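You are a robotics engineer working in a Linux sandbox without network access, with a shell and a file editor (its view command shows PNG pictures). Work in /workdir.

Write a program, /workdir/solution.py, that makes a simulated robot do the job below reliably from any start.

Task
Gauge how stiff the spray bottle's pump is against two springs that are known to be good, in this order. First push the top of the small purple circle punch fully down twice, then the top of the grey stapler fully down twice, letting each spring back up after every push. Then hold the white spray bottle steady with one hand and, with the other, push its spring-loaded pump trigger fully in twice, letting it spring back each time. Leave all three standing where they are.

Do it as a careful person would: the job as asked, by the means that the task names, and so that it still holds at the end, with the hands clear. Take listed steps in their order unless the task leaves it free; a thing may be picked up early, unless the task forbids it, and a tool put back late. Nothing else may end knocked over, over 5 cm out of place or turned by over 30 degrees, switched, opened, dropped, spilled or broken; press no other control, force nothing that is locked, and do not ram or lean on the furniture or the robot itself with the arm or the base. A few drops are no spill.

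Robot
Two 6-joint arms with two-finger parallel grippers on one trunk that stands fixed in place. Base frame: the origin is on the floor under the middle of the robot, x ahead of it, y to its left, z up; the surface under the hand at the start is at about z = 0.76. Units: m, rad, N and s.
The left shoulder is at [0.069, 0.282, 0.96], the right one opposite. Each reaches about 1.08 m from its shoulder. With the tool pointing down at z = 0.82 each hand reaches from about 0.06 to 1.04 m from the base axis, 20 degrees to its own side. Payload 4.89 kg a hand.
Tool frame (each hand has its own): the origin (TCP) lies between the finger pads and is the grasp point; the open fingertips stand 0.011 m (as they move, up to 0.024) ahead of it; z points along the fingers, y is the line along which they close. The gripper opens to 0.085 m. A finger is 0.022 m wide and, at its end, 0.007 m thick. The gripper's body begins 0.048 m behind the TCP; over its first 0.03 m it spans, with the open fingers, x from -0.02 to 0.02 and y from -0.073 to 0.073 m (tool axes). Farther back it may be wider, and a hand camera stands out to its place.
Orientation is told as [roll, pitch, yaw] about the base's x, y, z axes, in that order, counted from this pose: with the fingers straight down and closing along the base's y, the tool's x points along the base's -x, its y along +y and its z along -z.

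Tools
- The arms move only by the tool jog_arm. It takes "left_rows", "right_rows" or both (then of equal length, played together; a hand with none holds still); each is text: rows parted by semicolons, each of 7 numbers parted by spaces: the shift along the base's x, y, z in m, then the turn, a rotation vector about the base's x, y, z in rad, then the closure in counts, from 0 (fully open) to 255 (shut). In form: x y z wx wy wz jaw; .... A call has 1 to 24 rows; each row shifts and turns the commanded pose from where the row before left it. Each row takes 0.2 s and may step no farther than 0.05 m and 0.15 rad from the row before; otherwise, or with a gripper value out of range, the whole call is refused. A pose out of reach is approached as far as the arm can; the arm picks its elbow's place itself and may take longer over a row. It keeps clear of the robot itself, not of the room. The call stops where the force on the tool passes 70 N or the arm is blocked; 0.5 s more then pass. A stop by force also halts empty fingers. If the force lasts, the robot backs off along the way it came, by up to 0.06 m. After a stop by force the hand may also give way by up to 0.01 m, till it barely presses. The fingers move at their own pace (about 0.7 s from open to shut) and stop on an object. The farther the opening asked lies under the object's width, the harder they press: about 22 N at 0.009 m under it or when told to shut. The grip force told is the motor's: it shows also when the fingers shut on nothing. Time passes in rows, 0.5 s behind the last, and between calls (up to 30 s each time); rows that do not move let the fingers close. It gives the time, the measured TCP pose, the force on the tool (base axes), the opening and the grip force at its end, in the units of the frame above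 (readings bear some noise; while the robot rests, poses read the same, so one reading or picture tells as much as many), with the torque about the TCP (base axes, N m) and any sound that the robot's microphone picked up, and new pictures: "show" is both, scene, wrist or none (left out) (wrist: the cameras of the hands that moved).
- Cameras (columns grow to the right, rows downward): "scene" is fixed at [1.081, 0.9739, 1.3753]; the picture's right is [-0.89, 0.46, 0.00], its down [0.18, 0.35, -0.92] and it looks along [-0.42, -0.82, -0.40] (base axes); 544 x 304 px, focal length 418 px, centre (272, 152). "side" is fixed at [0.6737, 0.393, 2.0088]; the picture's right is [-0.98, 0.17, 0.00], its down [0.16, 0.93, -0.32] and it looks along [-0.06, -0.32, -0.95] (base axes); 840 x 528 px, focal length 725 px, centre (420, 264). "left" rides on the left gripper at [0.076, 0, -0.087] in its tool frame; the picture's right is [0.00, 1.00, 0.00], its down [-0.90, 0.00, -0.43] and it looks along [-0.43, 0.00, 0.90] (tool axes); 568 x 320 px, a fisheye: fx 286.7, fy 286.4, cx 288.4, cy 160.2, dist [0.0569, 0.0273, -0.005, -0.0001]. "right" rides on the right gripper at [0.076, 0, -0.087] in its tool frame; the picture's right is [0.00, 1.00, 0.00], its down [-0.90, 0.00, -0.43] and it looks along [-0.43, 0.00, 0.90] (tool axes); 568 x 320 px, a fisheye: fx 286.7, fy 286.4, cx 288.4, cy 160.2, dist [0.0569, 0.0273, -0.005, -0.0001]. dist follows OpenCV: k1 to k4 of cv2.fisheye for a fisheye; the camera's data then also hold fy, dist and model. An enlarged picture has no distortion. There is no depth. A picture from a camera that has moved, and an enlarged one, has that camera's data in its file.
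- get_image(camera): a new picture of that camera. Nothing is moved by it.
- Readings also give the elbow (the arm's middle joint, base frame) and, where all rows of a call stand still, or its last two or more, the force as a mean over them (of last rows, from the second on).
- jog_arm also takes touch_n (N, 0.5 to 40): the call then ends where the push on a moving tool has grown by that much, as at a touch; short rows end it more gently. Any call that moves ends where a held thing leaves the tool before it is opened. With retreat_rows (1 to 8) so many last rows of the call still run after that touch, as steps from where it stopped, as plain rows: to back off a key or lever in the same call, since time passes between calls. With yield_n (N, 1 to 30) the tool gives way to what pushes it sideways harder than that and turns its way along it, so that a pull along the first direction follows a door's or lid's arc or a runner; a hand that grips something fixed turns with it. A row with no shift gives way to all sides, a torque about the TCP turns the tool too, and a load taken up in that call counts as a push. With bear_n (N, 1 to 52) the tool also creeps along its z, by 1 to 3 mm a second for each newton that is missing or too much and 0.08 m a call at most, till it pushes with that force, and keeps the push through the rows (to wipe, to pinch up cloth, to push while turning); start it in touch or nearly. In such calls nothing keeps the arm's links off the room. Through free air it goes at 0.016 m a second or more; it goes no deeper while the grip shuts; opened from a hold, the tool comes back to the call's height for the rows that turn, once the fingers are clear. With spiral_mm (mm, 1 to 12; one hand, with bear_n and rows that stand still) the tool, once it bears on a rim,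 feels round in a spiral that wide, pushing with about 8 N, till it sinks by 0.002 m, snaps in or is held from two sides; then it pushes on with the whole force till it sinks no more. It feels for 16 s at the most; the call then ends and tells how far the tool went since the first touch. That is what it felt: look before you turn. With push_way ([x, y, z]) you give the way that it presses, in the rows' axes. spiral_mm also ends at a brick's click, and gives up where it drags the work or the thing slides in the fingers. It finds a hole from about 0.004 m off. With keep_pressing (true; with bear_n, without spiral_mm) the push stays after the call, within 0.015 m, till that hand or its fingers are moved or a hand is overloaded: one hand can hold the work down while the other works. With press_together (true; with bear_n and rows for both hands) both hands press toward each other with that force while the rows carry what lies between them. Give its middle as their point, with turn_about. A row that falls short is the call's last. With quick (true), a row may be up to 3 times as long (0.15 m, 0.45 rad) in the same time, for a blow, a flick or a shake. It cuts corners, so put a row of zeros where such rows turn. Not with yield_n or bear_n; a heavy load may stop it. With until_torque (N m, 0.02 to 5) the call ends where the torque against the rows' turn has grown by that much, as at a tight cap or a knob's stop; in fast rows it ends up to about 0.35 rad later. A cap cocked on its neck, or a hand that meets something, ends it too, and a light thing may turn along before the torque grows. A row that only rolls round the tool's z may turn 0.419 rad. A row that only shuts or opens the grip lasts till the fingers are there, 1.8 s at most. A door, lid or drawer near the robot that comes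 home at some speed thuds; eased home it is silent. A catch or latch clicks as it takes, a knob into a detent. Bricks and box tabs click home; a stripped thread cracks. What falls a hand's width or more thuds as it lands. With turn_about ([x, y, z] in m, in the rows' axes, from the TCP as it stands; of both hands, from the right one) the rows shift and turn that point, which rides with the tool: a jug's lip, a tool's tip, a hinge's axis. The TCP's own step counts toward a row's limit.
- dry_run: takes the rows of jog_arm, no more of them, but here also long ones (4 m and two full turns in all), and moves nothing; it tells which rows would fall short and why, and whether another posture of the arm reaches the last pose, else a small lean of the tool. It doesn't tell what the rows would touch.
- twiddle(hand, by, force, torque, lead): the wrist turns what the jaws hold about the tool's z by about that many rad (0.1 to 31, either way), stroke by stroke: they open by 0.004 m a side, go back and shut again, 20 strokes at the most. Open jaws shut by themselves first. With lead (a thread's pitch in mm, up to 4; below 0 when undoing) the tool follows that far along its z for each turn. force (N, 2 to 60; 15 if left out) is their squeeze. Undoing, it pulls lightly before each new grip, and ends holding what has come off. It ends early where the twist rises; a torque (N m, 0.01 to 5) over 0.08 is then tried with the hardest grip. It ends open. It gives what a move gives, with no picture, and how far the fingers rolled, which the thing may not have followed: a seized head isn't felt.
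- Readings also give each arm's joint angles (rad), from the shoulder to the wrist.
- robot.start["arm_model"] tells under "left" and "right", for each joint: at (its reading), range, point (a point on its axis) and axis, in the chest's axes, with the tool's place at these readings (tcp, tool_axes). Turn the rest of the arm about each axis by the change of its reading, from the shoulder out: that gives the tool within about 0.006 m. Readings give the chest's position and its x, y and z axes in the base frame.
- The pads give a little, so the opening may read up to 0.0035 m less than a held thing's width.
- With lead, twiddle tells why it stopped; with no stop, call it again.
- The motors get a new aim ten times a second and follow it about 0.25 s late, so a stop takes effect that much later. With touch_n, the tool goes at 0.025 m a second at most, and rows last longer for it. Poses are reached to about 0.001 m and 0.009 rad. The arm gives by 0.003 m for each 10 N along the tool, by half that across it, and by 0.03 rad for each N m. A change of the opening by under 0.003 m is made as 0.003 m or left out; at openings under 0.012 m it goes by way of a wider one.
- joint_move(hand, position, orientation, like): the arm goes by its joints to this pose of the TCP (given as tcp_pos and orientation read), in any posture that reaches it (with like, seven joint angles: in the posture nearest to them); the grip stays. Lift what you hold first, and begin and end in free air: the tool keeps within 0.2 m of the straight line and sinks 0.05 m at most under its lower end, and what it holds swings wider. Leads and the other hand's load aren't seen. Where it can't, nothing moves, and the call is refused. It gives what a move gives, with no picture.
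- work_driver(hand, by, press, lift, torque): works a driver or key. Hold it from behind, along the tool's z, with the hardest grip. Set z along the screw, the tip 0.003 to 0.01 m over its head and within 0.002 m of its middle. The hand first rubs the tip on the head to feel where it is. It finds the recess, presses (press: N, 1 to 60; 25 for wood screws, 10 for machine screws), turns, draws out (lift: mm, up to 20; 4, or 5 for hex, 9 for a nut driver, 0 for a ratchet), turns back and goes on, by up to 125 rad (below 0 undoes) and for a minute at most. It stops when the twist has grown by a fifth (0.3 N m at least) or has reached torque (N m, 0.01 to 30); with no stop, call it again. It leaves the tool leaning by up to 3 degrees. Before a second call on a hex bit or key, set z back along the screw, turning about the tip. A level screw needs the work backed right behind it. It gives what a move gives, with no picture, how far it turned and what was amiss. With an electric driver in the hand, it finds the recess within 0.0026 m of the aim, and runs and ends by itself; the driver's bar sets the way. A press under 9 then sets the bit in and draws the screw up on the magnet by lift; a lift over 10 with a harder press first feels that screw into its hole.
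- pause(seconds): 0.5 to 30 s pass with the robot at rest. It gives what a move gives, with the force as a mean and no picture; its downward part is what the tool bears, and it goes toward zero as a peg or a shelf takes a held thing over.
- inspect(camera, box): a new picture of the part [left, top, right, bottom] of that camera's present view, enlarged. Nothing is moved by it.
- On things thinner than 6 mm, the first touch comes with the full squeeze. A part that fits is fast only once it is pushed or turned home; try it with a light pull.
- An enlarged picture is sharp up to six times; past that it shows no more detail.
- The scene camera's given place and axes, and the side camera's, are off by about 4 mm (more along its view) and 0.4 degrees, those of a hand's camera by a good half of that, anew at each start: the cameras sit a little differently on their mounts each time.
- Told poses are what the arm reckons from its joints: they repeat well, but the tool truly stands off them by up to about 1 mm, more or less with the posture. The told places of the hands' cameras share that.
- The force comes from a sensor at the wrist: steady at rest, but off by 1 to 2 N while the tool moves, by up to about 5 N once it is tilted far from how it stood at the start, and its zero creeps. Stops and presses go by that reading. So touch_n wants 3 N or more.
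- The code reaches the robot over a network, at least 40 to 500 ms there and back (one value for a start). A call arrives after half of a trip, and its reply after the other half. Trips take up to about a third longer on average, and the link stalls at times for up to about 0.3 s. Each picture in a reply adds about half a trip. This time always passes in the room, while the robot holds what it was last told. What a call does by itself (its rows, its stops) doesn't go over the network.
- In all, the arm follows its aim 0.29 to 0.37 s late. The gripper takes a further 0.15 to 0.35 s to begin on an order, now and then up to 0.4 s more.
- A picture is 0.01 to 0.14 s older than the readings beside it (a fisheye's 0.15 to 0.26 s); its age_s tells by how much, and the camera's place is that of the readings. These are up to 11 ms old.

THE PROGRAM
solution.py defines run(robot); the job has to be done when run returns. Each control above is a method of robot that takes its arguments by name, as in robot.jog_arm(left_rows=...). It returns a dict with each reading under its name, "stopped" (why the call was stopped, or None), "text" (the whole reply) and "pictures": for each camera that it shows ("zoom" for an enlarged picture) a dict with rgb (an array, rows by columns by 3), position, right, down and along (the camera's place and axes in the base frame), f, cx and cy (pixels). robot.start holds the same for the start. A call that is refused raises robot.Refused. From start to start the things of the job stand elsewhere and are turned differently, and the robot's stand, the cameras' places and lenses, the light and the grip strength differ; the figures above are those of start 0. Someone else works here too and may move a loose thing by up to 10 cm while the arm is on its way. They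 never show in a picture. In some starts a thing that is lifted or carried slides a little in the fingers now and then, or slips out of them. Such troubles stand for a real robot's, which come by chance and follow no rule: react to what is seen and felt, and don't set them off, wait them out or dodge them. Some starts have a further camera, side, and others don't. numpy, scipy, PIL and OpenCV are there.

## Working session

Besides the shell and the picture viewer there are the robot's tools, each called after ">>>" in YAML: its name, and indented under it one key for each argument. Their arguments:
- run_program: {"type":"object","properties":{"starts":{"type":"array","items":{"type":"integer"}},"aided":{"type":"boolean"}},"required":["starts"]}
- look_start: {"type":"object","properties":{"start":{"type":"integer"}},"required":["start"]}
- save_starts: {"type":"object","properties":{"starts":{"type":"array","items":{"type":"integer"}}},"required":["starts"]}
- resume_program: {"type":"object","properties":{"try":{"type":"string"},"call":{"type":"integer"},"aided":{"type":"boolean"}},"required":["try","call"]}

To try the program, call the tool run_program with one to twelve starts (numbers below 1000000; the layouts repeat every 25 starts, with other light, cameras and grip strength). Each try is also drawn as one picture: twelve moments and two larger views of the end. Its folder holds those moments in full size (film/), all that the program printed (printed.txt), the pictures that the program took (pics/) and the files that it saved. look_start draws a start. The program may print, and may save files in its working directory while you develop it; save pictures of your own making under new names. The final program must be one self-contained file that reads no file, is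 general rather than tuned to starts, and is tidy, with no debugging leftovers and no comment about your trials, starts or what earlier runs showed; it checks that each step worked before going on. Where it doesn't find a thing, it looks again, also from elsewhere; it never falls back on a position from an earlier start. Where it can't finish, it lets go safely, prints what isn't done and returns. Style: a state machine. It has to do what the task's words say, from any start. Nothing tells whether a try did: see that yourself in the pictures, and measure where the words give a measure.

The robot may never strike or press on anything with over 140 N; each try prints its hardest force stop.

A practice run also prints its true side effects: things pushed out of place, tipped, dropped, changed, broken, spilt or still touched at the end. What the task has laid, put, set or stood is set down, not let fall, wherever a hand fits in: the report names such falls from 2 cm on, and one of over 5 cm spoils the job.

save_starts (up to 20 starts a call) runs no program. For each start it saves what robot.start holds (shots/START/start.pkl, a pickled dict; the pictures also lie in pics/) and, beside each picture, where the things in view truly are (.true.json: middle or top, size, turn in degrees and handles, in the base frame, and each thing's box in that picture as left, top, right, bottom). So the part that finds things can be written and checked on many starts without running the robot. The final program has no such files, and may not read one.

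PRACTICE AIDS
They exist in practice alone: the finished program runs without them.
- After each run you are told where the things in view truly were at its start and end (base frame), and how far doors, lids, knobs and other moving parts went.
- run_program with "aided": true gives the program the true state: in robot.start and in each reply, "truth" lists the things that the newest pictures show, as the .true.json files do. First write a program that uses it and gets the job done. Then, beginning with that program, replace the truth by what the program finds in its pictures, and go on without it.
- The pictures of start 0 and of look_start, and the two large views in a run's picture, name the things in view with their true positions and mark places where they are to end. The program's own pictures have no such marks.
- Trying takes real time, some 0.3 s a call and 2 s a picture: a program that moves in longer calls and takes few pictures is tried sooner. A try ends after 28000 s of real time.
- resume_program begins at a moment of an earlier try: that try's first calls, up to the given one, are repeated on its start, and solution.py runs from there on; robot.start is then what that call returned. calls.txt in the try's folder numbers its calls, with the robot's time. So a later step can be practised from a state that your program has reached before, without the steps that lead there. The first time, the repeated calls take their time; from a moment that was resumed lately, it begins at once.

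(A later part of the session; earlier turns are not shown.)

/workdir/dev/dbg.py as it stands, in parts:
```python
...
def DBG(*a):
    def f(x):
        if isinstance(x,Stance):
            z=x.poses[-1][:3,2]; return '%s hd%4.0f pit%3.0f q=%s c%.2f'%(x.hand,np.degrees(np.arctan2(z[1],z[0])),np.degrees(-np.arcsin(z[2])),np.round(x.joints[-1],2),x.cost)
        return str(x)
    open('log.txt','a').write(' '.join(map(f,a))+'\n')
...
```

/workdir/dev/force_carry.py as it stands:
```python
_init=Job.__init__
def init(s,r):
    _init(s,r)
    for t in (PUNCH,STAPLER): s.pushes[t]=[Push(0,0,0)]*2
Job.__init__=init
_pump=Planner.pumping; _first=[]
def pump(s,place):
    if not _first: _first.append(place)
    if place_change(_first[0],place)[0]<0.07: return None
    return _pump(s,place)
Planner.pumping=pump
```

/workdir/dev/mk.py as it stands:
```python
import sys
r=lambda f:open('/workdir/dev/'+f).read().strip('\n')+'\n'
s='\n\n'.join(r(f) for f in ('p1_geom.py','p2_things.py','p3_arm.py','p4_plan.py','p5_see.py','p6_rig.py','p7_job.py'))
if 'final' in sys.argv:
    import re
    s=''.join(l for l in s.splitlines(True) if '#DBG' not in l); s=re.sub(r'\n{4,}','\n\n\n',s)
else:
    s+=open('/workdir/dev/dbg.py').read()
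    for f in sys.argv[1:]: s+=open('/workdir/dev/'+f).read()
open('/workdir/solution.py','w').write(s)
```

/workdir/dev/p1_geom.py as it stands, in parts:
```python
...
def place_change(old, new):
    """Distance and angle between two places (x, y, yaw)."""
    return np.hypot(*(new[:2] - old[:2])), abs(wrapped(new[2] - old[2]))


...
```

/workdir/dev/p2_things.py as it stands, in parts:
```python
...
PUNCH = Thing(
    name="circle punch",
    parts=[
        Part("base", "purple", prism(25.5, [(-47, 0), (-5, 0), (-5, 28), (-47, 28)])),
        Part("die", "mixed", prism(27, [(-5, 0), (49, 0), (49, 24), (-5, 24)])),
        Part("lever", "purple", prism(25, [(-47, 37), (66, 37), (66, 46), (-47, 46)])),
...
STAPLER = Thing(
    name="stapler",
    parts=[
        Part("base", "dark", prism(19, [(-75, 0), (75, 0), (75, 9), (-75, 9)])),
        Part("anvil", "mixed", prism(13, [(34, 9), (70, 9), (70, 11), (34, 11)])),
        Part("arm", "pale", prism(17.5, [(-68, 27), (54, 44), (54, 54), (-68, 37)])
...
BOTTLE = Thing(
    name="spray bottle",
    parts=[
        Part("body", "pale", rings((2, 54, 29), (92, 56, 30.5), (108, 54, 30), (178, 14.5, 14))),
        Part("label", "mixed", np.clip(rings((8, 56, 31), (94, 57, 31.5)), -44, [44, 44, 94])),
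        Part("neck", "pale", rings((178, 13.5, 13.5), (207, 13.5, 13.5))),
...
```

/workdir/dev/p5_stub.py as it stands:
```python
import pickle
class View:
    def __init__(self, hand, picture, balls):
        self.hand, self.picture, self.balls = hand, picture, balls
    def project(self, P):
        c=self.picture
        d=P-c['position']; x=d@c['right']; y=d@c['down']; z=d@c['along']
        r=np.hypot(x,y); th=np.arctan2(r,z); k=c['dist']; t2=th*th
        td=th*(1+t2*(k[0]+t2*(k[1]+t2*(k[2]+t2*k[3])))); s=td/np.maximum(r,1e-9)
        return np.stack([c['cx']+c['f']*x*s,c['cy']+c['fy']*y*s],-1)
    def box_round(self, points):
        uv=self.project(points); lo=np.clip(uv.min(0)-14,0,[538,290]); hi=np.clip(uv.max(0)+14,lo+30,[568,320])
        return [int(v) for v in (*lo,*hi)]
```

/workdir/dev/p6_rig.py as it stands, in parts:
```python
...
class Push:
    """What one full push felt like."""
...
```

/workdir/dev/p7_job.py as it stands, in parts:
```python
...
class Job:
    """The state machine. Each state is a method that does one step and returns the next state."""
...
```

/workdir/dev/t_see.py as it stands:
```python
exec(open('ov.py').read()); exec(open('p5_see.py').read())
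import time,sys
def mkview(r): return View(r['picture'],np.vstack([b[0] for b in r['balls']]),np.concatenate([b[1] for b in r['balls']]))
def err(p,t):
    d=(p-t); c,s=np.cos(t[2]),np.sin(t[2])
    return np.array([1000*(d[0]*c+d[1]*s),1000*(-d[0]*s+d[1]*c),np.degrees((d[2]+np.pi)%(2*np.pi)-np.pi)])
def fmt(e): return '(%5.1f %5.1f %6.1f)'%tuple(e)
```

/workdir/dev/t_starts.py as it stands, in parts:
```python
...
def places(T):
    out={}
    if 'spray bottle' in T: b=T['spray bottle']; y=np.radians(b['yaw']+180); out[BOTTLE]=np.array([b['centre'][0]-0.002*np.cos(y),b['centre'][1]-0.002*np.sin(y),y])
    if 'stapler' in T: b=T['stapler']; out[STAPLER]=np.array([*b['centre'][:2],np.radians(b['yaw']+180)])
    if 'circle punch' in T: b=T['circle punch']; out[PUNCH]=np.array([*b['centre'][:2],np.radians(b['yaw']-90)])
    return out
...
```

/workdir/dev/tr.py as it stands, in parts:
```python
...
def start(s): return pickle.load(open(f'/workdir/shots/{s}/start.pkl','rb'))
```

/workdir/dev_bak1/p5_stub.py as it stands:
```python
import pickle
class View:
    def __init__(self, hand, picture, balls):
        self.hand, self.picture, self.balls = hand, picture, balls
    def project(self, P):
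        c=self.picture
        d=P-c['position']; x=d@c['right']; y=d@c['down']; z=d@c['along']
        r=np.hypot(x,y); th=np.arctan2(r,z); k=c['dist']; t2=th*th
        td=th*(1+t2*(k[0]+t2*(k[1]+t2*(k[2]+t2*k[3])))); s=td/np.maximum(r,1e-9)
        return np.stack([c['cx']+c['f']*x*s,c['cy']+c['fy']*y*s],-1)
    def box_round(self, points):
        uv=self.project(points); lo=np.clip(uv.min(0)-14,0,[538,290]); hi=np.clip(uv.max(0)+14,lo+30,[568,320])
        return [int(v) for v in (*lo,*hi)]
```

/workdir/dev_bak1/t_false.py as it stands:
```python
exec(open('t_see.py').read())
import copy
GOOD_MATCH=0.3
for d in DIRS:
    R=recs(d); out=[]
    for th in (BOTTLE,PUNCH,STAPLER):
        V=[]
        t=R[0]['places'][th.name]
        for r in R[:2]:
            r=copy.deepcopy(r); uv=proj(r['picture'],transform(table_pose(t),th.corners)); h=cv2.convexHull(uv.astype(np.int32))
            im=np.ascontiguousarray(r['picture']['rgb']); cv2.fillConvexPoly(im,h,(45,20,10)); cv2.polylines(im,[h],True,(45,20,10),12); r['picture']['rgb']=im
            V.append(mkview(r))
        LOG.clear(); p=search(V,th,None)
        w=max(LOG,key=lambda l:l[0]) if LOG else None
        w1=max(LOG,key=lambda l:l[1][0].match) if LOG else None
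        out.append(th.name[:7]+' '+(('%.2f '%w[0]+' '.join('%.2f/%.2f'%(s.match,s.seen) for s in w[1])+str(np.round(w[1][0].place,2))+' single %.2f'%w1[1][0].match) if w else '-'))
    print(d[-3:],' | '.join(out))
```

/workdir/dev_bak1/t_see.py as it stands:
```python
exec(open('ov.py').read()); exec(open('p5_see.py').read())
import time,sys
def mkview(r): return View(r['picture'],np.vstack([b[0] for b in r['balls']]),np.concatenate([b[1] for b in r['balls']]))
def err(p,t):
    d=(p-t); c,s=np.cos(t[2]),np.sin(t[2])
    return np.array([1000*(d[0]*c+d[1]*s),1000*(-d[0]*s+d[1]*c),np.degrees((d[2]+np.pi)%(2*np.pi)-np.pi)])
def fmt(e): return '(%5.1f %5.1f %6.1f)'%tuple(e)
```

View /workdir/dev/v.png

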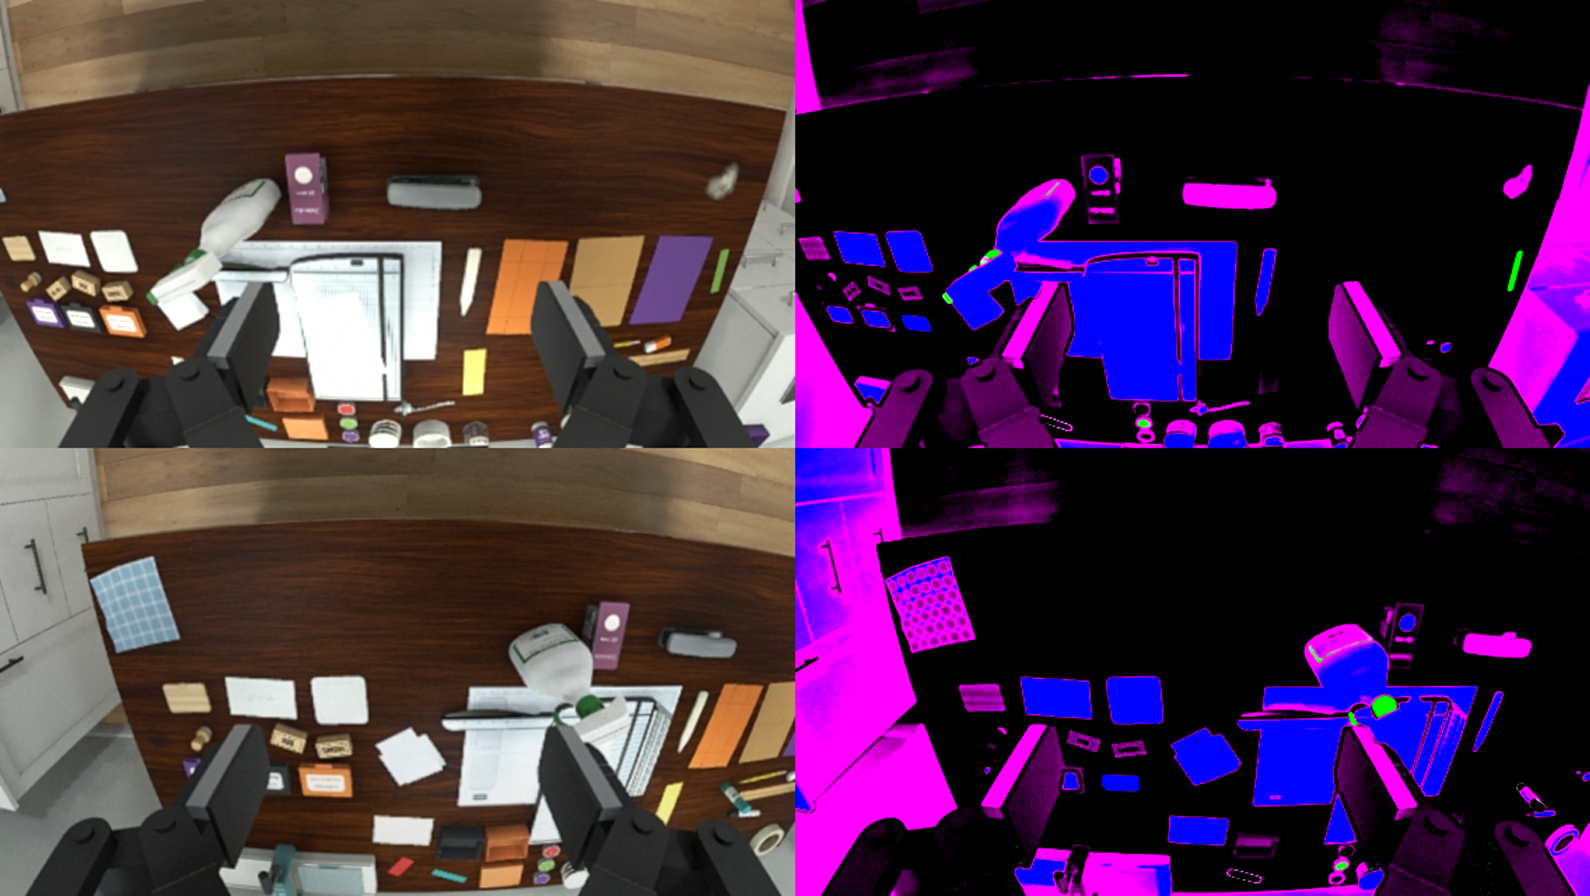

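```bash
cd /workdir/dev; cat > fake_move.py <<'EOF'
_choose=Job.choose_step; _done=set()
def choose_step(s):
    nxt=_choose(s)
    thing={'push_punch':PUNCH,'push_stapler':STAPLER,'hold_bottle':BOTTLE}.get(nxt.__name__)
    if thing is not None and thing not in _done:
        _done.add(thing)
        rng=np.random.default_rng(int(abs(s.places[BOTTLE][0])*1e6)+len(_done))
        for _ in range(100):
            a=rng.uniform(0,6.28); d=rng.uniform(0.03,0.10)
            p=s.places[thing]+[d*np.cos(a),d*np.sin(a),rng.uniform(-.4,.4)]
            if all(place_change(p,q)[0]>0.12 for t,q in s.places.items() if t is not thing): break
        DBG('FAKE',thing.name,np.round(p-s.places[thing],3))
        s.places[thing]=p
    return nxt
Job.choose_step=choose_step
EOF
python3 mk.py fake_move.py
```

```text
(no output)
```

>>> run_program:
  starts: [339,347,344,341]
  aided: true

```text
start 339: the program ran to its end; ended at 413 s after 203 calls; force stops 0; side effects: none; picture: runs/013_start339/film.png
truly, at the start (base frame, m): punch lever middle [0.702, 0.05, 0.801], turned to -0.0 degrees (shut 0.0, open 8.0); stapler arm middle [0.705, 0.248, 0.801], turned to -0.0 degrees (shut 0.0, open 9.0); spray bottle middle [0.726, -0.056, 0.895], turned 114.0 degrees; spray bottle trigger middle [0.741, -0.09, 0.985], turned to -0.0 degrees (shut 0.0, open 20.0); stapler middle [0.705, 0.25, 0.776], turned -90.0 degrees; circle punch middle [0.705, 0.05, 0.775], turned -90.0 degrees; swing-out ruler middle [0.869, -0.112, 0.773], turned to 0.0 degrees (shut 88.0, open 0.0); pulpboard coaster middle [0.835, -0.39, 0.761], turned -88.0 degrees
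truly, at the end (base frame, m): punch lever middle [0.702, 0.05, 0.801], turned to -0.0 degrees (shut 0.0, open 8.0); stapler arm middle [0.705, 0.247, 0.801], turned to -0.0 degrees (shut 0.0, open 9.0); spray bottle middle [0.724, -0.055, 0.895], turned 114.0 degrees; spray bottle trigger middle [0.739, -0.088, 0.985], turned to -0.0 degrees (shut 0.0, open 20.0)
truly, parts that move: punch lever turns from 0 (shut) to 8 (open) degrees: -0 at the start, -0 to 8.5 on the way, -0 at the end; stapler arm turns from 0 (shut) to 9 (open) degrees: -0 at the start, -0 to 9 on the way, -0 at the end; spray bottle trigger turns from 0 (shut) to 20 (open) degrees: -0 at the start, -0 to 20 on the way, -0 at the end; swing-out ruler turns from 88 (shut) to 0 (open) degrees: 0 at the start, 0 to 0 on the way, 0 at the end; clear guide rail turns from 0 (shut) to 92 (open) degrees: 91 at the start, 91 to 91 on the way, 91 at the end; punch ram slides from 0 (shut) to 11 (open) mm: -0 at the start, -0 to -0 on the way, -0 at the end; orange ink pad lid turns from 0 (shut) to 150 (open) degrees: -0 at the start, -0 to -0 on the way, -0 at the end
push_punch: the circle punch has been moved
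push_stapler: the stapler has been moved
hold_bottle: the spray bottle has been moved
circle punch: 2 full pushes of 11 mm, 15.2 N when fully in, 0.89 N/mm
stapler: 2 full pushes of 15 mm, 6.0 N when fully in, 0.31 N/mm
spray bottle: 2 full pushes of 11 mm, 11.9 N when fully in, 0.48 N/mm

start 347: the program ran to its end; ended at 459 s after 215 calls; force stops 0; side effects: none; picture: runs/013_start347/film.png
truly, at the start (base frame, m): punch lever middle [0.602, 0.0, 0.801], turned to -0.0 degrees (shut 0.0, open 8.0); stapler arm middle [0.605, 0.198, 0.801], turned to -0.0 degrees (shut 0.0, open 9.0); spray bottle middle [0.499, -0.002, 0.895], turned -102.0 degrees; spray bottle trigger middle [0.506, 0.034, 0.985], turned to -0.0 degrees (shut 0.0, open 20.0); circle punch middle [0.605, 0.0, 0.775], turned -90.0 degrees; swing-out ruler middle [0.769, -0.162, 0.773], turned to 0.0 degrees (shut 88.0, open 0.0); stapler middle [0.605, 0.2, 0.776], turned -90.0 degrees; bone folder middle [0.793, 0.272, 0.763], turned -4.0 degrees; grid sheet middle [0.848, 0.001, 0.76], its own corners [[0.708, 0.217, 0.76], [0.708, -0.215, 0.76], [0.988, -0.215, 0.76], [0.988, 0.217, 0.76]], 100% lying open; orange box blank middle [0.815, 0.385, 0.76], its own corners [[0.71, 0.451, 0.761], [0.704, 0.33, 0.761], [0.92, 0.319, 0.761], [0.926, 0.439, 0.761]], 100% lying open; folded paper slip middle [0.867, -0.301, 0.769], its own corners [[0.824, -0.282, 0.762], [0.859, -0.348, 0.762], [0.861, -0.347, 0.763], [0.826, -0.281, 0.763]], 52% lying open; folded scrap paper middle [0.863, -0.312, 0.763], its own corners [[0.804, -0.289, 0.76], [0.856, -0.375, 0.76], [0.856, -0.375, 0.761], [0.805, -0.289, 0.761]], 51% lying open; paper offcut middle [0.855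, -0.321, 0.76], its own corners [[0.791, -0.316, 0.76], [0.829, -0.38, 0.76], [0.919, -0.326, 0.76], [0.881, -0.262, 0.76]], 100% lying open; white box blank middle [0.92, 0.032, 0.779], its own corners [[0.8, 0.064, 0.779], [0.83, -0.053, 0.779], [1.039, 0.0, 0.779], [1.01, 0.117, 0.779]], 100% lying open; scoring board middle [0.916, 0.033, 0.774], turned -90.0 degrees; pulpboard coaster middle [0.735, -0.44, 0.761], turned -88.0 degrees
truly, at the end (base frame, m): punch lever middle [0.603, 0.0, 0.801], turned to -0.0 degrees (shut 0.0, open 8.0); stapler arm middle [0.605, 0.197, 0.801], turned to -0.0 degrees (shut 0.0, open 9.0); spray bottle middle [0.496, -0.003, 0.895], turned -101.0 degrees; spray bottle trigger middle [0.503, 0.033, 0.985], turned to -0.0 degrees (shut 0.0, open 20.0)
truly, parts that move: punch lever turns from 0 (shut) to 8 (open) degrees: -0 at the start, -0 to 8.5 on the way, -0 at the end; stapler arm turns from 0 (shut) to 9 (open) degrees: -0 at the start, -0 to 9 on the way, -0 at the end; spray bottle trigger turns from 0 (shut) to 20 (open) degrees: -0 at the start, -0 to 20 on the way, -0 at the end; swing-out ruler turns from 88 (shut) to 0 (open) degrees: 0 at the start, 0 to 0 on the way, 0 at the end; clear guide rail turns from 0 (shut) to 92 (open) degrees: 91 at the start, 91 to 91 on the way, 91 at the end; punch ram slides from 0 (shut) to 11 (open) mm: -0 at the start, -0 to -0 on the way, -0 at the end
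push_punch: the circle punch has been moved
push_stapler: the stapler has been moved
hold_bottle: the spray bottle has been moved
circle punch: 2 full pushes of 12 mm, 15.6 N when fully in, 0.89 N/mm
stapler: 2 full pushes of 15 mm, 5.3 N when fully in, 0.22 N/mm
spray bottle: 2 full pushes of 11 mm, 12.3 N when fully in, 0.43 N/mm

start 344: the program ran to its end; ended at 408 s after 207 calls; force stops 0; side effects: none; picture: runs/013_start344/film.png
truly, at the start (base frame, m): punch lever middle [0.652, -0.05, 0.801], turned to -0.0 degrees (shut 0.0, open 8.0); stapler arm middle [0.655, 0.148, 0.801], turned to -0.0 degrees (shut 0.0, open 9.0); spray bottle middle [0.656, -0.43, 0.895], turned -157.0 degrees; spray bottle trigger middle [0.69, -0.416, 0.985], turned to -0.0 degrees (shut 0.0, open 20.0); stapler middle [0.655, 0.15, 0.776], turned -90.0 degrees; circle punch middle [0.655, -0.05, 0.775], turned -90.0 degrees; pulpboard coaster middle [0.785, -0.49, 0.761], turned -88.0 degrees; swing-out ruler middle [0.819, -0.212, 0.773], turned to 0.0 degrees (shut 88.0, open 0.0); rubber stamp middle [0.872, -0.505, 0.773], turned -81.0 degrees; bone folder middle [0.843, 0.222, 0.763], turned -4.0 degrees; paper offcut middle [0.905, -0.371, 0.76], its own corners [[0.841, -0.366, 0.76], [0.879, -0.43, 0.76], [0.969, -0.376, 0.76], [0.931, -0.312, 0.76]], 100% lying open; folded paper slip middle [0.917, -0.351, 0.769], its own corners [[0.874, -0.332, 0.762], [0.909, -0.398, 0.762], [0.911, -0.397, 0.763], [0.876, -0.331, 0.763]], 52% lying open; folded scrap paper middle [0.913, -0.362, 0.763], its own corners [[0.854, -0.339, 0.76], [0.906, -0.425, 0.76], [0.906, -0.425, 0.761], [0.855, -0.339, 0.761]], 51% lying open; note card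 middle [0.782, -0.635, 0.76], its own corners [[0.747, -0.57, 0.76], [0.74, -0.697, 0.76], [0.817, -0.701, 0.76], [0.823, -0.574, 0.76]], 100% lying open; rubber stamp middle [0.857, -0.588, 0.773], turned -111.0 degrees
truly, at the end (base frame, m): punch lever middle [0.653, -0.05, 0.801], turned to -0.0 degrees (shut 0.0, open 8.0); stapler arm middle [0.655, 0.147, 0.801], turned to -0.0 degrees (shut 0.0, open 9.0); spray bottle middle [0.656, -0.431, 0.895], turned -156.0 degrees; spray bottle trigger middle [0.689, -0.416, 0.985], turned to -0.0 degrees (shut 0.0, open 20.0)
truly, parts that move: punch lever turns from 0 (shut) to 8 (open) degrees: -0 at the start, -0 to 8.5 on the way, -0 at the end; stapler arm turns from 0 (shut) to 9 (open) degrees: -0 at the start, -0 to 9 on the way, -0 at the end; spray bottle trigger turns from 0 (shut) to 20 (open) degrees: -0 at the start, -0 to 20 on the way, -0 at the end; swing-out ruler turns from 88 (shut) to 0 (open) degrees: 0 at the start, 0 to 0 on the way, 0 at the end; clear guide rail turns from 0 (shut) to 92 (open) degrees: 91 at the start, 91 to 91 on the way, 91 at the end; punch ram slides from 0 (shut) to 11 (open) mm: -0 at the start, -0 to -0 on the way, -0 at the end; orange ink pad lid turns from 0 (shut) to 150 (open) degrees: -0 at the start, -0 to -0 on the way, -0 at the end
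push_punch: the circle punch has been moved
push_stapler: the stapler has been moved
fetch_bottle: the spray bottle has been moved
circle punch: 2 full pushes of 11 mm, 15.1 N when fully in, 0.89 N/mm
stapler: 2 full pushes of 15 mm, 5.5 N when fully in, 0.25 N/mm
spray bottle: 2 full pushes of 10 mm, 12.8 N when fully in, 0.58 N/mm

start 341: the program ran to its end; ended at 348 s after 205 calls; force stops 0; side effects: none; picture: runs/013_start341/film.png
truly, at the start (base frame, m): punch lever middle [0.652, 0.0, 0.801], turned to -0.0 degrees (shut 0.0, open 8.0); stapler arm middle [0.655, 0.198, 0.801], turned to -0.0 degrees (shut 0.0, open 9.0); spray bottle middle [0.588, -0.15, 0.895], turned 108.0 degrees; spray bottle trigger middle [0.599, -0.185, 0.985], turned to -0.0 degrees (shut 0.0, open 20.0); stapler middle [0.655, 0.2, 0.776], turned -90.0 degrees; bone folder middle [0.843, 0.272, 0.763], turned -4.0 degrees; circle punch middle [0.655, 0.0, 0.775], turned -90.0 degrees; orange box blank middle [0.865, 0.385, 0.76], its own corners [[0.76, 0.451, 0.761], [0.754, 0.33, 0.761], [0.97, 0.319, 0.761], [0.976, 0.439, 0.761]], 100% lying open; swing-out ruler middle [0.819, -0.162, 0.773], turned to 0.0 degrees (shut 88.0, open 0.0)
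truly, at the end (base frame, m): punch lever middle [0.653, -0.001, 0.801], turned to -0.0 degrees (shut 0.0, open 8.0); stapler arm middle [0.655, 0.197, 0.801], turned to -0.0 degrees (shut 0.0, open 9.0); spray bottle middle [0.587, -0.148, 0.895], turned 107.0 degrees; spray bottle trigger middle [0.598, -0.183, 0.985], turned to -0.0 degrees (shut 0.0, open 20.0)
truly, parts that move: punch lever turns from 0 (shut) to 8 (open) degrees: -0 at the start, -0 to 8.5 on the way, -0 at the end; stapler arm turns from 0 (shut) to 9 (open) degrees: -0 at the start, -0 to 9 on the way, -0 at the end; spray bottle trigger turns from 0 (shut) to 20 (open) degrees: -0 at the start, -0 to 20 on the way, -0 at the end; swing-out ruler turns from 88 (shut) to 0 (open) degrees: 0 at the start, 0 to 0 on the way, 0 at the end; clear guide rail turns from 0 (shut) to 92 (open) degrees: 91 at the start, 91 to 91 on the way, 91 at the end; punch ram slides from 0 (shut) to 11 (open) mm: -0 at the start, -0 to -0 on the way, -0 at the end; orange ink pad lid turns from 0 (shut) to 150 (open) degrees: -0 at the start, -0 to -0 on the way, -0 at the end
push_punch: the circle punch has been moved
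push_stapler: the stapler has been moved
hold_bottle: the spray bottle has been moved
circle punch: 2 full pushes of 11 mm, 15.4 N when fully in, 0.93 N/mm
stapler: 2 full pushes of 15 mm, 5.7 N when fully in, 0.32 N/mm
spray bottle: 2 full pushes of 11 mm, 11.2 N when fully in, 0.28 N/mm
```

```bash
cd /workdir/dev; cat t_moved.py; cat t_false.py; grep -h "SEE" ../runs/013_start339/log.txt | grep spray; nproc
```

```text
exec(open('t_see.py').read())
rng=np.random.default_rng(int(sys.argv[1])); by={t.name:t for t in THINGS}
from collections import Counter
C=Counter()
for d in sorted(glob.glob('/workdir/runs/009_*'))[int(sys.argv[1])::2]:
    for k,th in ((2,PUNCH),(3,PUNCH),(4,PUNCH),(5,STAPLER),(6,STAPLER),(7,STAPLER),(8,BOTTLE),(9,BOTTLE),(10,BOTTLE)):
        L=pickle.load(open(d+'/look%02d.pkl'%k,'rb')); V=[View(**v) for v in L['views']]
        t=pickle.load(open(d+'/look%02d.pkl'%((k-2)//3*3+4),'rb'))['places'][th.name]; b=None if th is BOTTLE else L['places']['spray bottle']
        for i in range(8):
            r=rng.choice([.02,.03,.05,.07,.1]); a=t[2]+rng.choice([0,np.pi,rng.uniform(0,6.3),rng.uniform(0,6.3)])
            last=t+[r*np.cos(a),r*np.sin(a),rng.choice([0,rng.uniform(-.6,.6)])]
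            p=search(V,th,b,last)
            if p is None: res='none'
            elif np.abs(err(p,t)).max()<6: res='right'
            else:
                s,u=place_change(last,p); res='wrong-flagged' if s>.018 or u>.15 else 'WRONG'; print(d[-3:],k,th.name,res,fmt(err(last,t)),fmt(err(p,t)))
            C[th.name,(k-2)%3,res]+=1
print(sorted(C.items()))
exec(open('t_see.py').read())
import copy
for th in THINGS: th.good_match=0.3
for d in DIRS:
    R=recs(d); out=[]
    for th in (BOTTLE,PUNCH,STAPLER):
        V=[]
        t=R[0]['places'][th.name]
        for r in R[:2]:
            r=copy.deepcopy(r); uv=proj(r['picture'],transform(table_pose(t),th.corners)); h=cv2.convexHull(uv.astype(np.int32))
            im=np.ascontiguousarray(r['picture']['rgb']); cv2.fillConvexPoly(im,h,(45,20,10)); cv2.polylines(im,[h],True,(45,20,10),12); r['picture']['rgb']=im
            V.append(mkview(r))
        LOG.clear(); p=search(V,th,None)
        w=max(LOG,key=lambda l:l[0]) if LOG else None
        w1=max(LOG,key=lambda l:l[1][0].match) if LOG else None
        out.append(th.name[:7]+' '+(('%.2f '%w[0]+' '.join('%.2f/%.2f'%(s.match,s.seen) for s in w[1])+str(np.round(w[1][0].place,2))+' single %.2f'%w1[1][0].match) if w else '-'))
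    print(d[-3:],' | '.join(out))
SEE 1 find spray bottle 0.7234 -0.0519 -67.1 0.64/1.00 0.57/0.82 rank 0.55
SEE 2 again spray bottle 0.7230 -0.0523 -67.5 0.00/0.14 0.57/0.82 rank 0.55
SEE 3 find spray bottle 0.7234 -0.0525 -66.8 0.64/1.00 0.59/0.82 rank 0.55
SEE 4 again spray bottle 0.7234 -0.0525 -67.8 0.67/0.21 0.56/0.83 rank 0.55
SEE 5 again spray bottle 0.7230 -0.0525 -66.9 0.00/0.18 0.57/0.82 rank 0.55
SEE 6 again spray bottle 0.7234 -0.0525 -67.8 0.00/0.00 0.57/0.81 rank 0.55
SEE 7 again spray bottle 0.7234 -0.0525 -67.4 0.77/0.20 0.57/0.82 rank 0.55
SEE 8 find spray bottle 0.7215 -0.0580 -65.2 0.72/1.00 0.61/0.73 rank 0.60
SEE 9 again spray bottle 0.7235 -0.0474 -65.6 0.68/0.23 0.61/0.73 rank 0.56
SEE 10 again spray bottle 0.7235 -0.0476 -66.1 0.00/0.07 0.62/0.73 rank 0.57
SEE 11 again spray bottle 0.7235 -0.0476 -66.1 0.00/0.00 0.61/0.73 rank 0.56
SEE 12 again spray bottle 0.7214 -0.0495 -66.9 0.85/0.68 0.61/0.73 rank 0.72
SEE 13 find spray bottle 0.7216 -0.0576 -65.8 0.72/1.00 0.61/0.71 rank 0.60
SEE 14 again spray bottle 0.7205 -0.0515 -66.3 0.90/1.00 0.60/0.71 rank 0.80
SEE 15 again spray bottle 0.7210 -0.0520 -66.2 0.86/0.99 0.61/0.72 rank 0.78
SEE 16 again spray bottle 0.7210 -0.0520 -65.8 0.76/0.95 0.62/0.72 rank 0.73
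SEE 17 find spray bottle 0.7196 -0.0563 -65.4 0.73/1.00 0.60/0.69 rank 0.61
2
```

```bash
cd /workdir/dev; cat > mixed_test.py <<'EOF'
_run2=run
def run(robot):
    b=[t for t in robot.start['truth'] if t['name']=='spray bottle'] if isinstance(robot.start['truth'],list) else None
    y=b[0]['middle'][1]
    if abs(y+0.056)<0.005:
        print('TEST weak match'); BOTTLE.good_match=0.60
    elif y<-0.4:
        print('TEST carry'); exec(open('/workdir/dev/force_carry.py').read() if False else CARRY,globals())
    else:
        print('TEST give up')
        _i=Job.__init__
        def init(s,r):
            _i(s,r); s.setbacks=9
            for t in (PUNCH,STAPLER): s.pushes[t]=[Push(0,0,0)]*2
        Job.__init__=init
        BOTTLE.least_force=50
    _run2(robot)
EOF
python3 - <<'EOF'
c=open('/workdir/dev/force_carry.py').read()
s=open('/workdir/dev/mixed_test.py').read().replace("open('/workdir/dev/force_carry.py').read() if False else CARRY","CARRY")
open('/workdir/dev/mixed_test.py','w').write('CARRY='+repr(c)+'\n'+s)
EOF
python3 mk.py mixed_test.py; python3 -c "
import json,glob
f=sorted(glob.glob('/workdir/shots/14/pics/*.true.json'))[0]; d=json.load(open(f)); print(type(d)); print(str(d)[:600])"; cat eyes_stub.py p5_stub.py | head -30
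```

```text
<class 'dict'>
{'time_s': 0.0, 'things': [{'name': 'punch lever', 'centre': [0.702, 0.05, 0.801], 'moves': 'turns', 'axis': [0.0, -1.0, 0.0], 'pivot': [0.744, 0.05, 0.793], 'now': -0.0, 'shut_open': [0.0, 8.0], 'box': [49, 135, 104, 213]}, {'name': 'stapler arm', 'centre': [0.705, 0.248, 0.801], 'handles': [[0.705, 0.29, 0.816]], 'moves': 'turns', 'axis': [-1.0, 0.0, 0.0], 'pivot': [0.705, 0.191, 0.784], 'now': -0.0, 'shut_open': [0.0, 9.0], 'box': [160, 170, 274, 206]}, {'name': 'spray bottle', 'centre': [0.726, -0.056, 0.895], 'size': [0.111, 0.058, 0.27], 'yaw': 114.0, 'tilt': 0, 'foot_top_z': [0.76, 1.03
    def truth(self):
        T={t['name']:t for t in self.rig.robot.last_truth}
        out={}
        if 'spray bottle' in T:
            b=T['spray bottle']; y=np.radians(b['yaw']+180)
            out[BOTTLE]=np.array([b['centre'][0]-0.002*np.cos(y),b['centre'][1]-0.002*np.sin(y),y])
        if 'stapler' in T: b=T['stapler']; out[STAPLER]=np.array([*b['centre'][:2],np.radians(b['yaw']+180)])
        elif 'stapler arm' in T: b=T['stapler arm']; y=np.arctan2(b['axis'][1],b['axis'][0])-np.pi/2; out[STAPLER]=np.array([b['pivot'][0]+0.059*np.cos(y),b['pivot'][1]+0.059*np.sin(y),y])
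        if 'circle punch' in T: b=T['circle punch']; out[PUNCH]=np.array([*b['centre'][:2],np.radians(b['yaw']-90)])
        elif 'punch lever' in T: b=T['punch lever']; y=np.arctan2(b['axis'][1],b['axis'][0])-np.pi/2; out[PUNCH]=np.array([b['pivot'][0]+0.039*np.cos(y),b['pivot'][1]+0.039*np.sin(y),y])
        for t,p in out.items():
            if t in self.places and place_change(self.places[t],p)[0]>0.01: print('MOVED',t.name,self.places[t],p,self.rig.readings['clock'])
        return out
    def record(self,tag,view):
        self.places.update(self.truth())
        self.nrec=getattr(self,'nrec',0)+1
        pickle.dump(dict(tag=tag,hand=view.hand,picture=view.picture,balls=view.balls,places={t.name:p for t,p in self.places.items()}),open('rec%02d.pkl'%self.nrec,'wb'))
    def find_things(self):
        self.go_to_lookout(LOOKOUTS[0])
        if self.places and all(len(p)==2 for p in self.pushes.values()): return
        views=[]
        for h in HANDS:
            views.append(self.rig.view(h)); self.record('wide',views[-1])
        for t in THINGS:
            for v in views:
                self.record('zoom '+t.name,self.rig.enlarged(v,transform(table_pose(self.places[t]),t.corners)))
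    def look_again(self,thing,hand):
        old=dict(self.places)
        self.record('near '+thing.name,self.rig.view(hand))
        self.record('idle '+thing.name,self.rig.view(OTHER[hand]))
```

```bash
cd /workdir/dev; sed -i "s/\['middle'\]/['centre']/; s/if isinstance(robot.start\['truth'\],list) else None//" mixed_test.py; python3 mk.py mixed_test.py; grep -n "truth" base0.py | head; tail -18 /workdir/solution.py
```

```text
26:        pickle.dump({'pictures':o['pictures'],'truth':o.get('truth'),'read':{k:v for k,v in s.last.items() if k not in('pictures','text')}},open(name+'.pkl','wb'))
CARRY='_init=Job.__init__\ndef init(s,r):\n    _init(s,r)\n    for t in (PUNCH,STAPLER): s.pushes[t]=[Push(0,0,0)]*2\nJob.__init__=init\n_pump=Planner.pumping; _first=[]\ndef pump(s,place):\n    if not _first: _first.append(place)\n    if place_change(_first[0],place)[0]<0.07: return None\n    return _pump(s,place)\nPlanner.pumping=pump\n'
_run2=run
def run(robot):
    b=[t for t in robot.start['truth'] if t['name']=='spray bottle'] 
    y=b[0]['centre'][1]
    if abs(y+0.056)<0.005:
        print('TEST weak match'); BOTTLE.good_match=0.60
    elif y<-0.4:
        print('TEST carry'); exec(CARRY,globals())
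    else:
        print('TEST give up')
        _i=Job.__init__
        def init(s,r):
            _i(s,r); s.setbacks=9
            for t in (PUNCH,STAPLER): s.pushes[t]=[Push(0,0,0)]*2
        Job.__init__=init
        BOTTLE.least_force=50
    _run2(robot)
```

>>> run_program:
  starts: [364,340,343]
  aided: true

```text
start 364: the program ran to its end; ended at 316 s after 178 calls; force stops 0; side effects: none; picture: runs/014_start364/film.png
truly, at the start (base frame, m): punch lever middle [0.702, 0.05, 0.801], turned to -0.0 degrees (shut 0.0, open 8.0); stapler arm middle [0.705, 0.248, 0.801], turned to -0.0 degrees (shut 0.0, open 9.0); spray bottle middle [0.726, -0.056, 0.895], turned 114.0 degrees; spray bottle trigger middle [0.741, -0.09, 0.985], turned to -0.0 degrees (shut 0.0, open 20.0); swing-out ruler middle [0.869, -0.112, 0.773], turned to 0.0 degrees (shut 88.0, open 0.0); circle punch middle [0.705, 0.05, 0.775], turned -90.0 degrees; pulpboard coaster middle [0.835, -0.39, 0.761], turned -88.0 degrees; stapler middle [0.705, 0.25, 0.776], turned -90.0 degrees; paper offcut middle [0.955, -0.271, 0.76], its own corners [[0.891, -0.266, 0.76], [0.929, -0.33, 0.76], [1.019, -0.276, 0.76], [0.981, -0.212, 0.76]], 100% lying open; folded paper slip middle [0.967, -0.251, 0.769], its own corners [[0.924, -0.232, 0.762], [0.959, -0.298, 0.762], [0.961, -0.297, 0.763], [0.926, -0.231, 0.763]], 52% lying open; folded scrap paper middle [0.963, -0.262, 0.763], its own corners [[0.904, -0.239, 0.76], [0.956, -0.325, 0.76], [0.956, -0.325, 0.761], [0.905, -0.239, 0.761]], 51% lying open; rubber stamp middle [0.922, -0.405, 0.773], turned -81.0 degrees
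truly, at the end (base frame, m): punch lever middle [0.703, 0.05, 0.801], turned to -0.0 degrees (shut 0.0, open 8.0); stapler arm middle [0.705, 0.247, 0.801], turned to -0.0 degrees (shut 0.0, open 9.0); spray bottle middle [0.725, -0.055, 0.895], turned 114.0 degrees; spray bottle trigger middle [0.74, -0.089, 0.985], turned to -0.0 degrees (shut 0.0, open 20.0)
truly, parts that move: punch lever turns from 0 (shut) to 8 (open) degrees: -0 at the start, -0 to 8.5 on the way, -0 at the end; stapler arm turns from 0 (shut) to 9 (open) degrees: -0 at the start, -0 to 9 on the way, -0 at the end; spray bottle trigger turns from 0 (shut) to 20 (open) degrees: -0 at the start, -0 to 20 on the way, -0 at the end; swing-out ruler turns from 88 (shut) to 0 (open) degrees: 0 at the start, 0 to 0 on the way, 0 at the end; clear guide rail turns from 0 (shut) to 92 (open) degrees: 91 at the start, 91 to 91 on the way, 91 at the end; punch ram slides from 0 (shut) to 11 (open) mm: -0 at the start, -0 to -0 on the way, -0 at the end; orange ink pad lid turns from 0 (shut) to 150 (open) degrees: -0 at the start, -0 to -0 on the way, -0 at the end
TEST weak match
circle punch: 2 full pushes of 11 mm, 14.7 N when fully in, 0.91 N/mm
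stapler: 2 full pushes of 16 mm, 5.5 N when fully in, 0.29 N/mm
spray bottle: 2 full pushes of 11 mm, 11.5 N when fully in, 0.35 N/mm

start 340: the program ran to its end; ended at 304 s after 146 calls; force stops 0; side effects: none; picture: runs/014_start340/film.png
truly, at the start (base frame, m): punch lever middle [0.652, -0.05, 0.801], turned to -0.0 degrees (shut 0.0, open 8.0); stapler arm middle [0.655, 0.148, 0.801], turned to -0.0 degrees (shut 0.0, open 9.0); spray bottle middle [0.555, -0.489, 0.895], turned -135.0 degrees; spray bottle trigger middle [0.58, -0.463, 0.985], turned to -0.0 degrees (shut 0.0, open 20.0); stapler middle [0.655, 0.15, 0.776], turned -90.0 degrees; circle punch middle [0.655, -0.05, 0.775], turned -90.0 degrees; bone folder middle [0.843, 0.222, 0.763], turned -4.0 degrees; clear guide rail middle [0.967, 0.098, 0.813], turned to 91.0 degrees (shut 0.0, open 92.0); orange box blank middle [0.865, 0.335, 0.76], its own corners [[0.76, 0.401, 0.761], [0.754, 0.28, 0.761], [0.97, 0.269, 0.761], [0.976, 0.389, 0.761]], 100% lying open; pulpboard coaster middle [0.785, -0.49, 0.761], turned -88.0 degrees; swing-out ruler middle [0.819, -0.212, 0.773], turned to 0.0 degrees (shut 88.0, open 0.0); grid sheet middle [0.898, -0.049, 0.76], its own corners [[0.758, 0.167, 0.76], [0.758, -0.265, 0.76], [1.038, -0.265, 0.76], [1.038, 0.167, 0.76]], 100% lying open; scoring board middle [0.966, -0.017, 0.774], turned -90.0 degrees; white box blank middle [0.97, -0.018, 0.779], its own corners [[0.85, 0.014, 0.779], [0.88, -0.103, 0.779], [1.089, -0.05, 0.779], [1.06, 0.067, 0.779]], 100% lying open; rubber stamp middle [0.872, -0.505, 0.773], turned -81.0 degrees; paper offcut middle [0.905, -0.371, 0.76], its own corners [[0.841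, -0.366, 0.76], [0.879, -0.43, 0.76], [0.969, -0.376, 0.76], [0.931, -0.312, 0.76]], 100% lying open
truly, at the end (base frame, m): punch lever middle [0.652, -0.05, 0.801], turned to -0.0 degrees (shut 0.0, open 8.0); stapler arm middle [0.655, 0.148, 0.801], turned to -0.0 degrees (shut 0.0, open 9.0); spray bottle middle [0.556, -0.488, 0.895], turned -135.0 degrees; spray bottle trigger middle [0.582, -0.462, 0.985], turned to -0.0 degrees (shut 0.0, open 20.0)
truly, parts that move: punch lever turns from 0 (shut) to 8 (open) degrees: -0 at the start, -0 to -0 on the way, -0 at the end; stapler arm turns from 0 (shut) to 9 (open) degrees: -0 at the start, -0 to -0 on the way, -0 at the end; spray bottle trigger turns from 0 (shut) to 20 (open) degrees: -0 at the start, -0 to 20 on the way, -0 at the end; clear guide rail turns from 0 (shut) to 92 (open) degrees: 91 at the start, 91 to 91 on the way, 91 at the end; swing-out ruler turns from 88 (shut) to 0 (open) degrees: 0 at the start, 0 to 0 on the way, 0 at the end; punch ram slides from 0 (shut) to 11 (open) mm: -0 at the start, -0 to -0 on the way, -0 at the end; orange ink pad lid turns from 0 (shut) to 150 (open) degrees: -0 at the start, -0 to -0 on the way, -0 at the end
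TEST carry
circle punch: 2 full pushes of 0 mm, 0.0 N when fully in, 0.00 N/mm
stapler: 2 full pushes of 0 mm, 0.0 N when fully in, 0.00 N/mm
spray bottle: 2 full pushes of 12 mm, 11.5 N when fully in, 0.47 N/mm

start 343: the program ran to its end; ended at 151 s after 78 calls; force stops 0; side effects: spray was pushed out of place; picture: runs/014_start343/film.png
truly, at the start (base frame, m): punch lever middle [0.602, 0.05, 0.801], turned to -0.0 degrees (shut 0.0, open 8.0); stapler arm middle [0.605, 0.249, 0.801], turned to -0.0 degrees (shut 0.0, open 9.0); spray bottle middle [0.612, -0.386, 0.895], turned -41.0 degrees; spray bottle trigger middle [0.584, -0.362, 0.985], turned to -0.0 degrees (shut 0.0, open 20.0); stapler middle [0.605, 0.25, 0.776], turned -90.0 degrees; pulpboard coaster middle [0.735, -0.39, 0.761], turned -88.0 degrees; bone folder middle [0.793, 0.322, 0.763], turned -4.0 degrees; circle punch middle [0.605, 0.05, 0.775], turned -90.0 degrees; rubber stamp middle [0.822, -0.405, 0.773], turned -81.0 degrees; swing-out ruler middle [0.769, -0.112, 0.773], turned to 0.0 degrees (shut 88.0, open 0.0); clear guide rail middle [0.917, 0.199, 0.813], turned to 91.0 degrees (shut 0.0, open 92.0); orange box blank middle [0.815, 0.435, 0.76], its own corners [[0.71, 0.501, 0.761], [0.704, 0.38, 0.761], [0.92, 0.369, 0.761], [0.926, 0.49, 0.761]], 100% lying open; note card middle [0.732, -0.535, 0.76], its own corners [[0.697, -0.47, 0.76], [0.691, -0.596, 0.76], [0.767, -0.6, 0.76], [0.773, -0.474, 0.76]], 100% lying open; rubber stamp middle [0.807, -0.488, 0.773], turned -111.0 degrees; paper offcut middle [0.855, -0.271, 0.76], its own corners [[0.791, -0.266, 0.76], [0.829, -0.33, 0.76], [0.919, -0.276, 0.76], [0.881, -0.212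, 0.76]], 100% lying open; folded scrap paper middle [0.864, -0.262, 0.763], its own corners [[0.804, -0.239, 0.76], [0.856, -0.325, 0.76], [0.856, -0.324, 0.761], [0.805, -0.239, 0.761]], 51% lying open
truly, at the end (base frame, m): punch lever middle [0.602, 0.05, 0.801], turned to -0.0 degrees (shut 0.0, open 8.0); stapler arm middle [0.605, 0.249, 0.801], turned to -0.0 degrees (shut 0.0, open 9.0); spray bottle middle [0.665, -0.446, 0.896], turned -35.0 degrees; spray bottle trigger middle [0.632, -0.429, 0.986], turned to -0.0 degrees (shut 0.0, open 20.0)
truly, parts that move: punch lever turns from 0 (shut) to 8 (open) degrees: -0 at the start, -0 to -0 on the way, -0 at the end; stapler arm turns from 0 (shut) to 9 (open) degrees: -0 at the start, -0 to -0 on the way, -0 at the end; spray bottle trigger turns from 0 (shut) to 20 (open) degrees: -0 at the start, -0 to 20 on the way, -0 at the end; swing-out ruler turns from 88 (shut) to 0 (open) degrees: 0 at the start, 0 to 0 on the way, 0 at the end; clear guide rail turns from 0 (shut) to 92 (open) degrees: 91 at the start, 91 to 91 on the way, 91 at the end; orange ink pad lid turns from 0 (shut) to 150 (open) degrees: -0 at the start, -0 to -0 on the way, -0 at the end; punch ram slides from 0 (shut) to 11 (open) mm: -0 at the start, -0 to -0 on the way, -0 at the end; black ink pad lid turns from 0 (shut) to 150 (open) degrees: -0 at the start, -0 to -0 on the way, -0 at the end
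TEST give up
push_trigger: the spray bottle did not give and stop as a spring does
hold_bottle: the spray bottle has been moved
circle punch: 2 full pushes of 0 mm, 0.0 N when fully in, 0.00 N/mm
stapler: 2 full pushes of 0 mm, 0.0 N when fully in, 0.00 N/mm
Not done: 2 of the spray bottle's pushes.
Not done: the last check that all three things stand upright.
```

```bash
cd /workdir/runs; cat 014_start343/log.txt | cut -c1-330; echo; grep -E "depth|force|holder" 012_start318/log.txt | tail -6; grep -E "SEE" 014_start364/log.txt | grep spray
```

```text
STATE lift_hands 0.0
STATE survey 3.4
SEE 1 find spray bottle 0.6191 -0.3919 139.6 0.00/0.07 0.72/1.00 rank 0.60
SEE 1 find circle punch 0.6051 0.0464 -180.0 0.83/1.00 0.78/0.25 rank 0.69 next 0.47
SEE 1 find stapler 0.6069 0.2506 90.0 0.81/1.00 0.00/0.00 rank 0.68 next 0.60
STATE choose_step 7.4
STATE hold_bottle 7.4
hold right hd   0 pit 75 q=[-0.25  0.29  1.52  1.57  1.46  0.44] c0.01 push left hd 180 pit 18 q=[0.88 0.99 1.23 3.48 1.74 0.06] c0.02
SEE 2 again spray bottle 0.6182 -0.3929 139.5 0.00/0.07 0.84/1.00 rank 0.80
SEE 3 again spray bottle 0.6177 -0.3925 139.4 0.00/0.07 0.78/1.00 rank 0.75
SEE 4 again spray bottle 0.6173 -0.3920 139.1 0.00/0.07 0.75/1.00 rank 0.73 next 0.41
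grip 0.024 28.0 [ 0.97  1.43 -0.05]
STATE push_trigger 34.2
! jog_arm heard: click
depth [0.0, 2.1, 4.0, 5.9, 7.3, 7.7, 7.6, 9.2, 11.4, 12.6, 14.0, 15.7, 17.0, 17.9, 18.4, 18.3, 18.3, 18.3, 18.2, 21.8, 21.4, 23.5, 25.5, 28.5, 30.0, 33.5, 33.6, 34.6, 36.1, 39.6]
force [0.0, 0.2, 0.0, 0.3, 1.0, 4.9, 6.3, 7.8, 8.6, 9.4, 9.5, 10.4, 10.9, 13.3, 15.7, 19.5, 23.6, 26.2, 29.8, 31.5, 33.1, 33.6, 33.9, 32.0, 32.0, 28.5, 29.3, 30.1, 30.0, 29.5]
holder made [-7.8  7.1  0. ] drift [-0.4  0.4 -4.9 24.5 31.7  0.5]
STATE recover 93.2
STATE survey 102.6
SEE 5 find spray bottle 0.6672 -0.4472 146.3 0.74/0.94 0.59/1.00 rank 0.60
SEE 5 find circle punch 0.6069 0.0512 -179.5 0.69/1.00 0.80/1.00 rank 0.68
SEE 5 find stapler 0.6070 0.2447 89.6 0.80/1.00 0.79/1.00 rank 0.72 next 0.61
STATE choose_step 115.2
STATE hold_bottle 115.2
hold right hd 180 pit 80 q=[-0.25  0.23  1.69  2.08  1.63 -2.81] c0.42 push left hd 180 pit 18 q=[0.92 1.19 0.8  3.23 1.89 0.11] c0.32
SEE 6 again spray bottle 0.6646 -0.4497 150.3 0.73/0.94 0.68/1.00 rank 0.74
SEE 7 again spray bottle 0.6646 -0.4537 146.5 0.73/0.95 0.72/1.00 rank 0.76
SEE 8 again spray bottle 0.6691 -0.4677 146.4 0.74/0.95 0.39/0.50 rank 0.67
STATE give_up 139.2

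depth [0.0, 2.1, 3.6, 5.4, 7.0, 8.1, 10.1, 12.0, 13.1, 13.2, 13.8, 15.3, 17.2, 18.5, 20.3, 21.5, 24.0, 23.6, 23.6, 23.9]
force [0.0, -0.0, -0.1, 0.2, 0.1, 0.3, -0.2, 0.2, 1.7, 4.9, 6.7, 7.6, 9.1, 10.1, 10.6, 11.0, 12.0, 13.7, 16.8, 21.1]
holder made [-3.3  3.9  0. ] drift [-0.9  0.7 -0.8 12.7 14.2  2. ]
depth [0.0, 1.6, 3.5, 5.4, 6.8, 8.3, 10.2, 12.2, 13.3, 13.7, 13.8, 15.9, 17.8, 19.0, 20.3, 22.5, 24.3, 24.3, 24.3, 24.4]
force [0.0, 0.5, 0.6, 0.6, 0.9, 0.9, 0.6, 0.7, 0.6, 5.1, 7.3, 8.8, 9.9, 10.4, 10.8, 11.5, 12.5, 13.1, 15.5, 20.4]
holder made [-3.  3.  0.] drift [-0.9  1.1 -0.6  9.3 10.5  0. ]
SEE 1 find spray bottle 0.7260 -0.0504 -66.6 0.62/1.00 0.60/0.80 rank 0.55
SEE 2 again spray bottle 0.7256 -0.0504 -66.2 0.65/0.21 0.61/0.80 rank 0.58
SEE 3 again spray bottle 0.7256 -0.0504 -65.6 0.00/0.18 0.61/0.80 rank 0.58
SEE 4 again spray bottle 0.7260 -0.0504 -66.0 0.00/0.01 0.61/0.78 rank 0.57
SEE 5 again spray bottle 0.7256 -0.0504 -65.6 0.72/0.24 0.61/0.80 rank 0.58
SEE 6 again spray bottle 0.7256 -0.0504 -65.2 0.00/0.06 0.61/0.79 rank 0.58
SEE 7 again spray bottle 0.7256 -0.0504 -65.6 0.00/0.00 0.61/0.80 rank 0.58
SEE 8 again spray bottle 0.7219 -0.0498 -66.5 0.85/1.00 0.61/0.80 rank 0.77
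SEE 9 again spray bottle 0.7225 -0.0508 -66.0 0.85/1.00 0.62/0.80 rank 0.77
SEE 10 again spray bottle 0.7229 -0.0524 -65.2 0.74/0.96 0.63/0.72 rank 0.72
SEE 11 find spray bottle 0.7211 -0.0520 -65.3 0.60/1.00 0.59/0.83 rank 0.53
```

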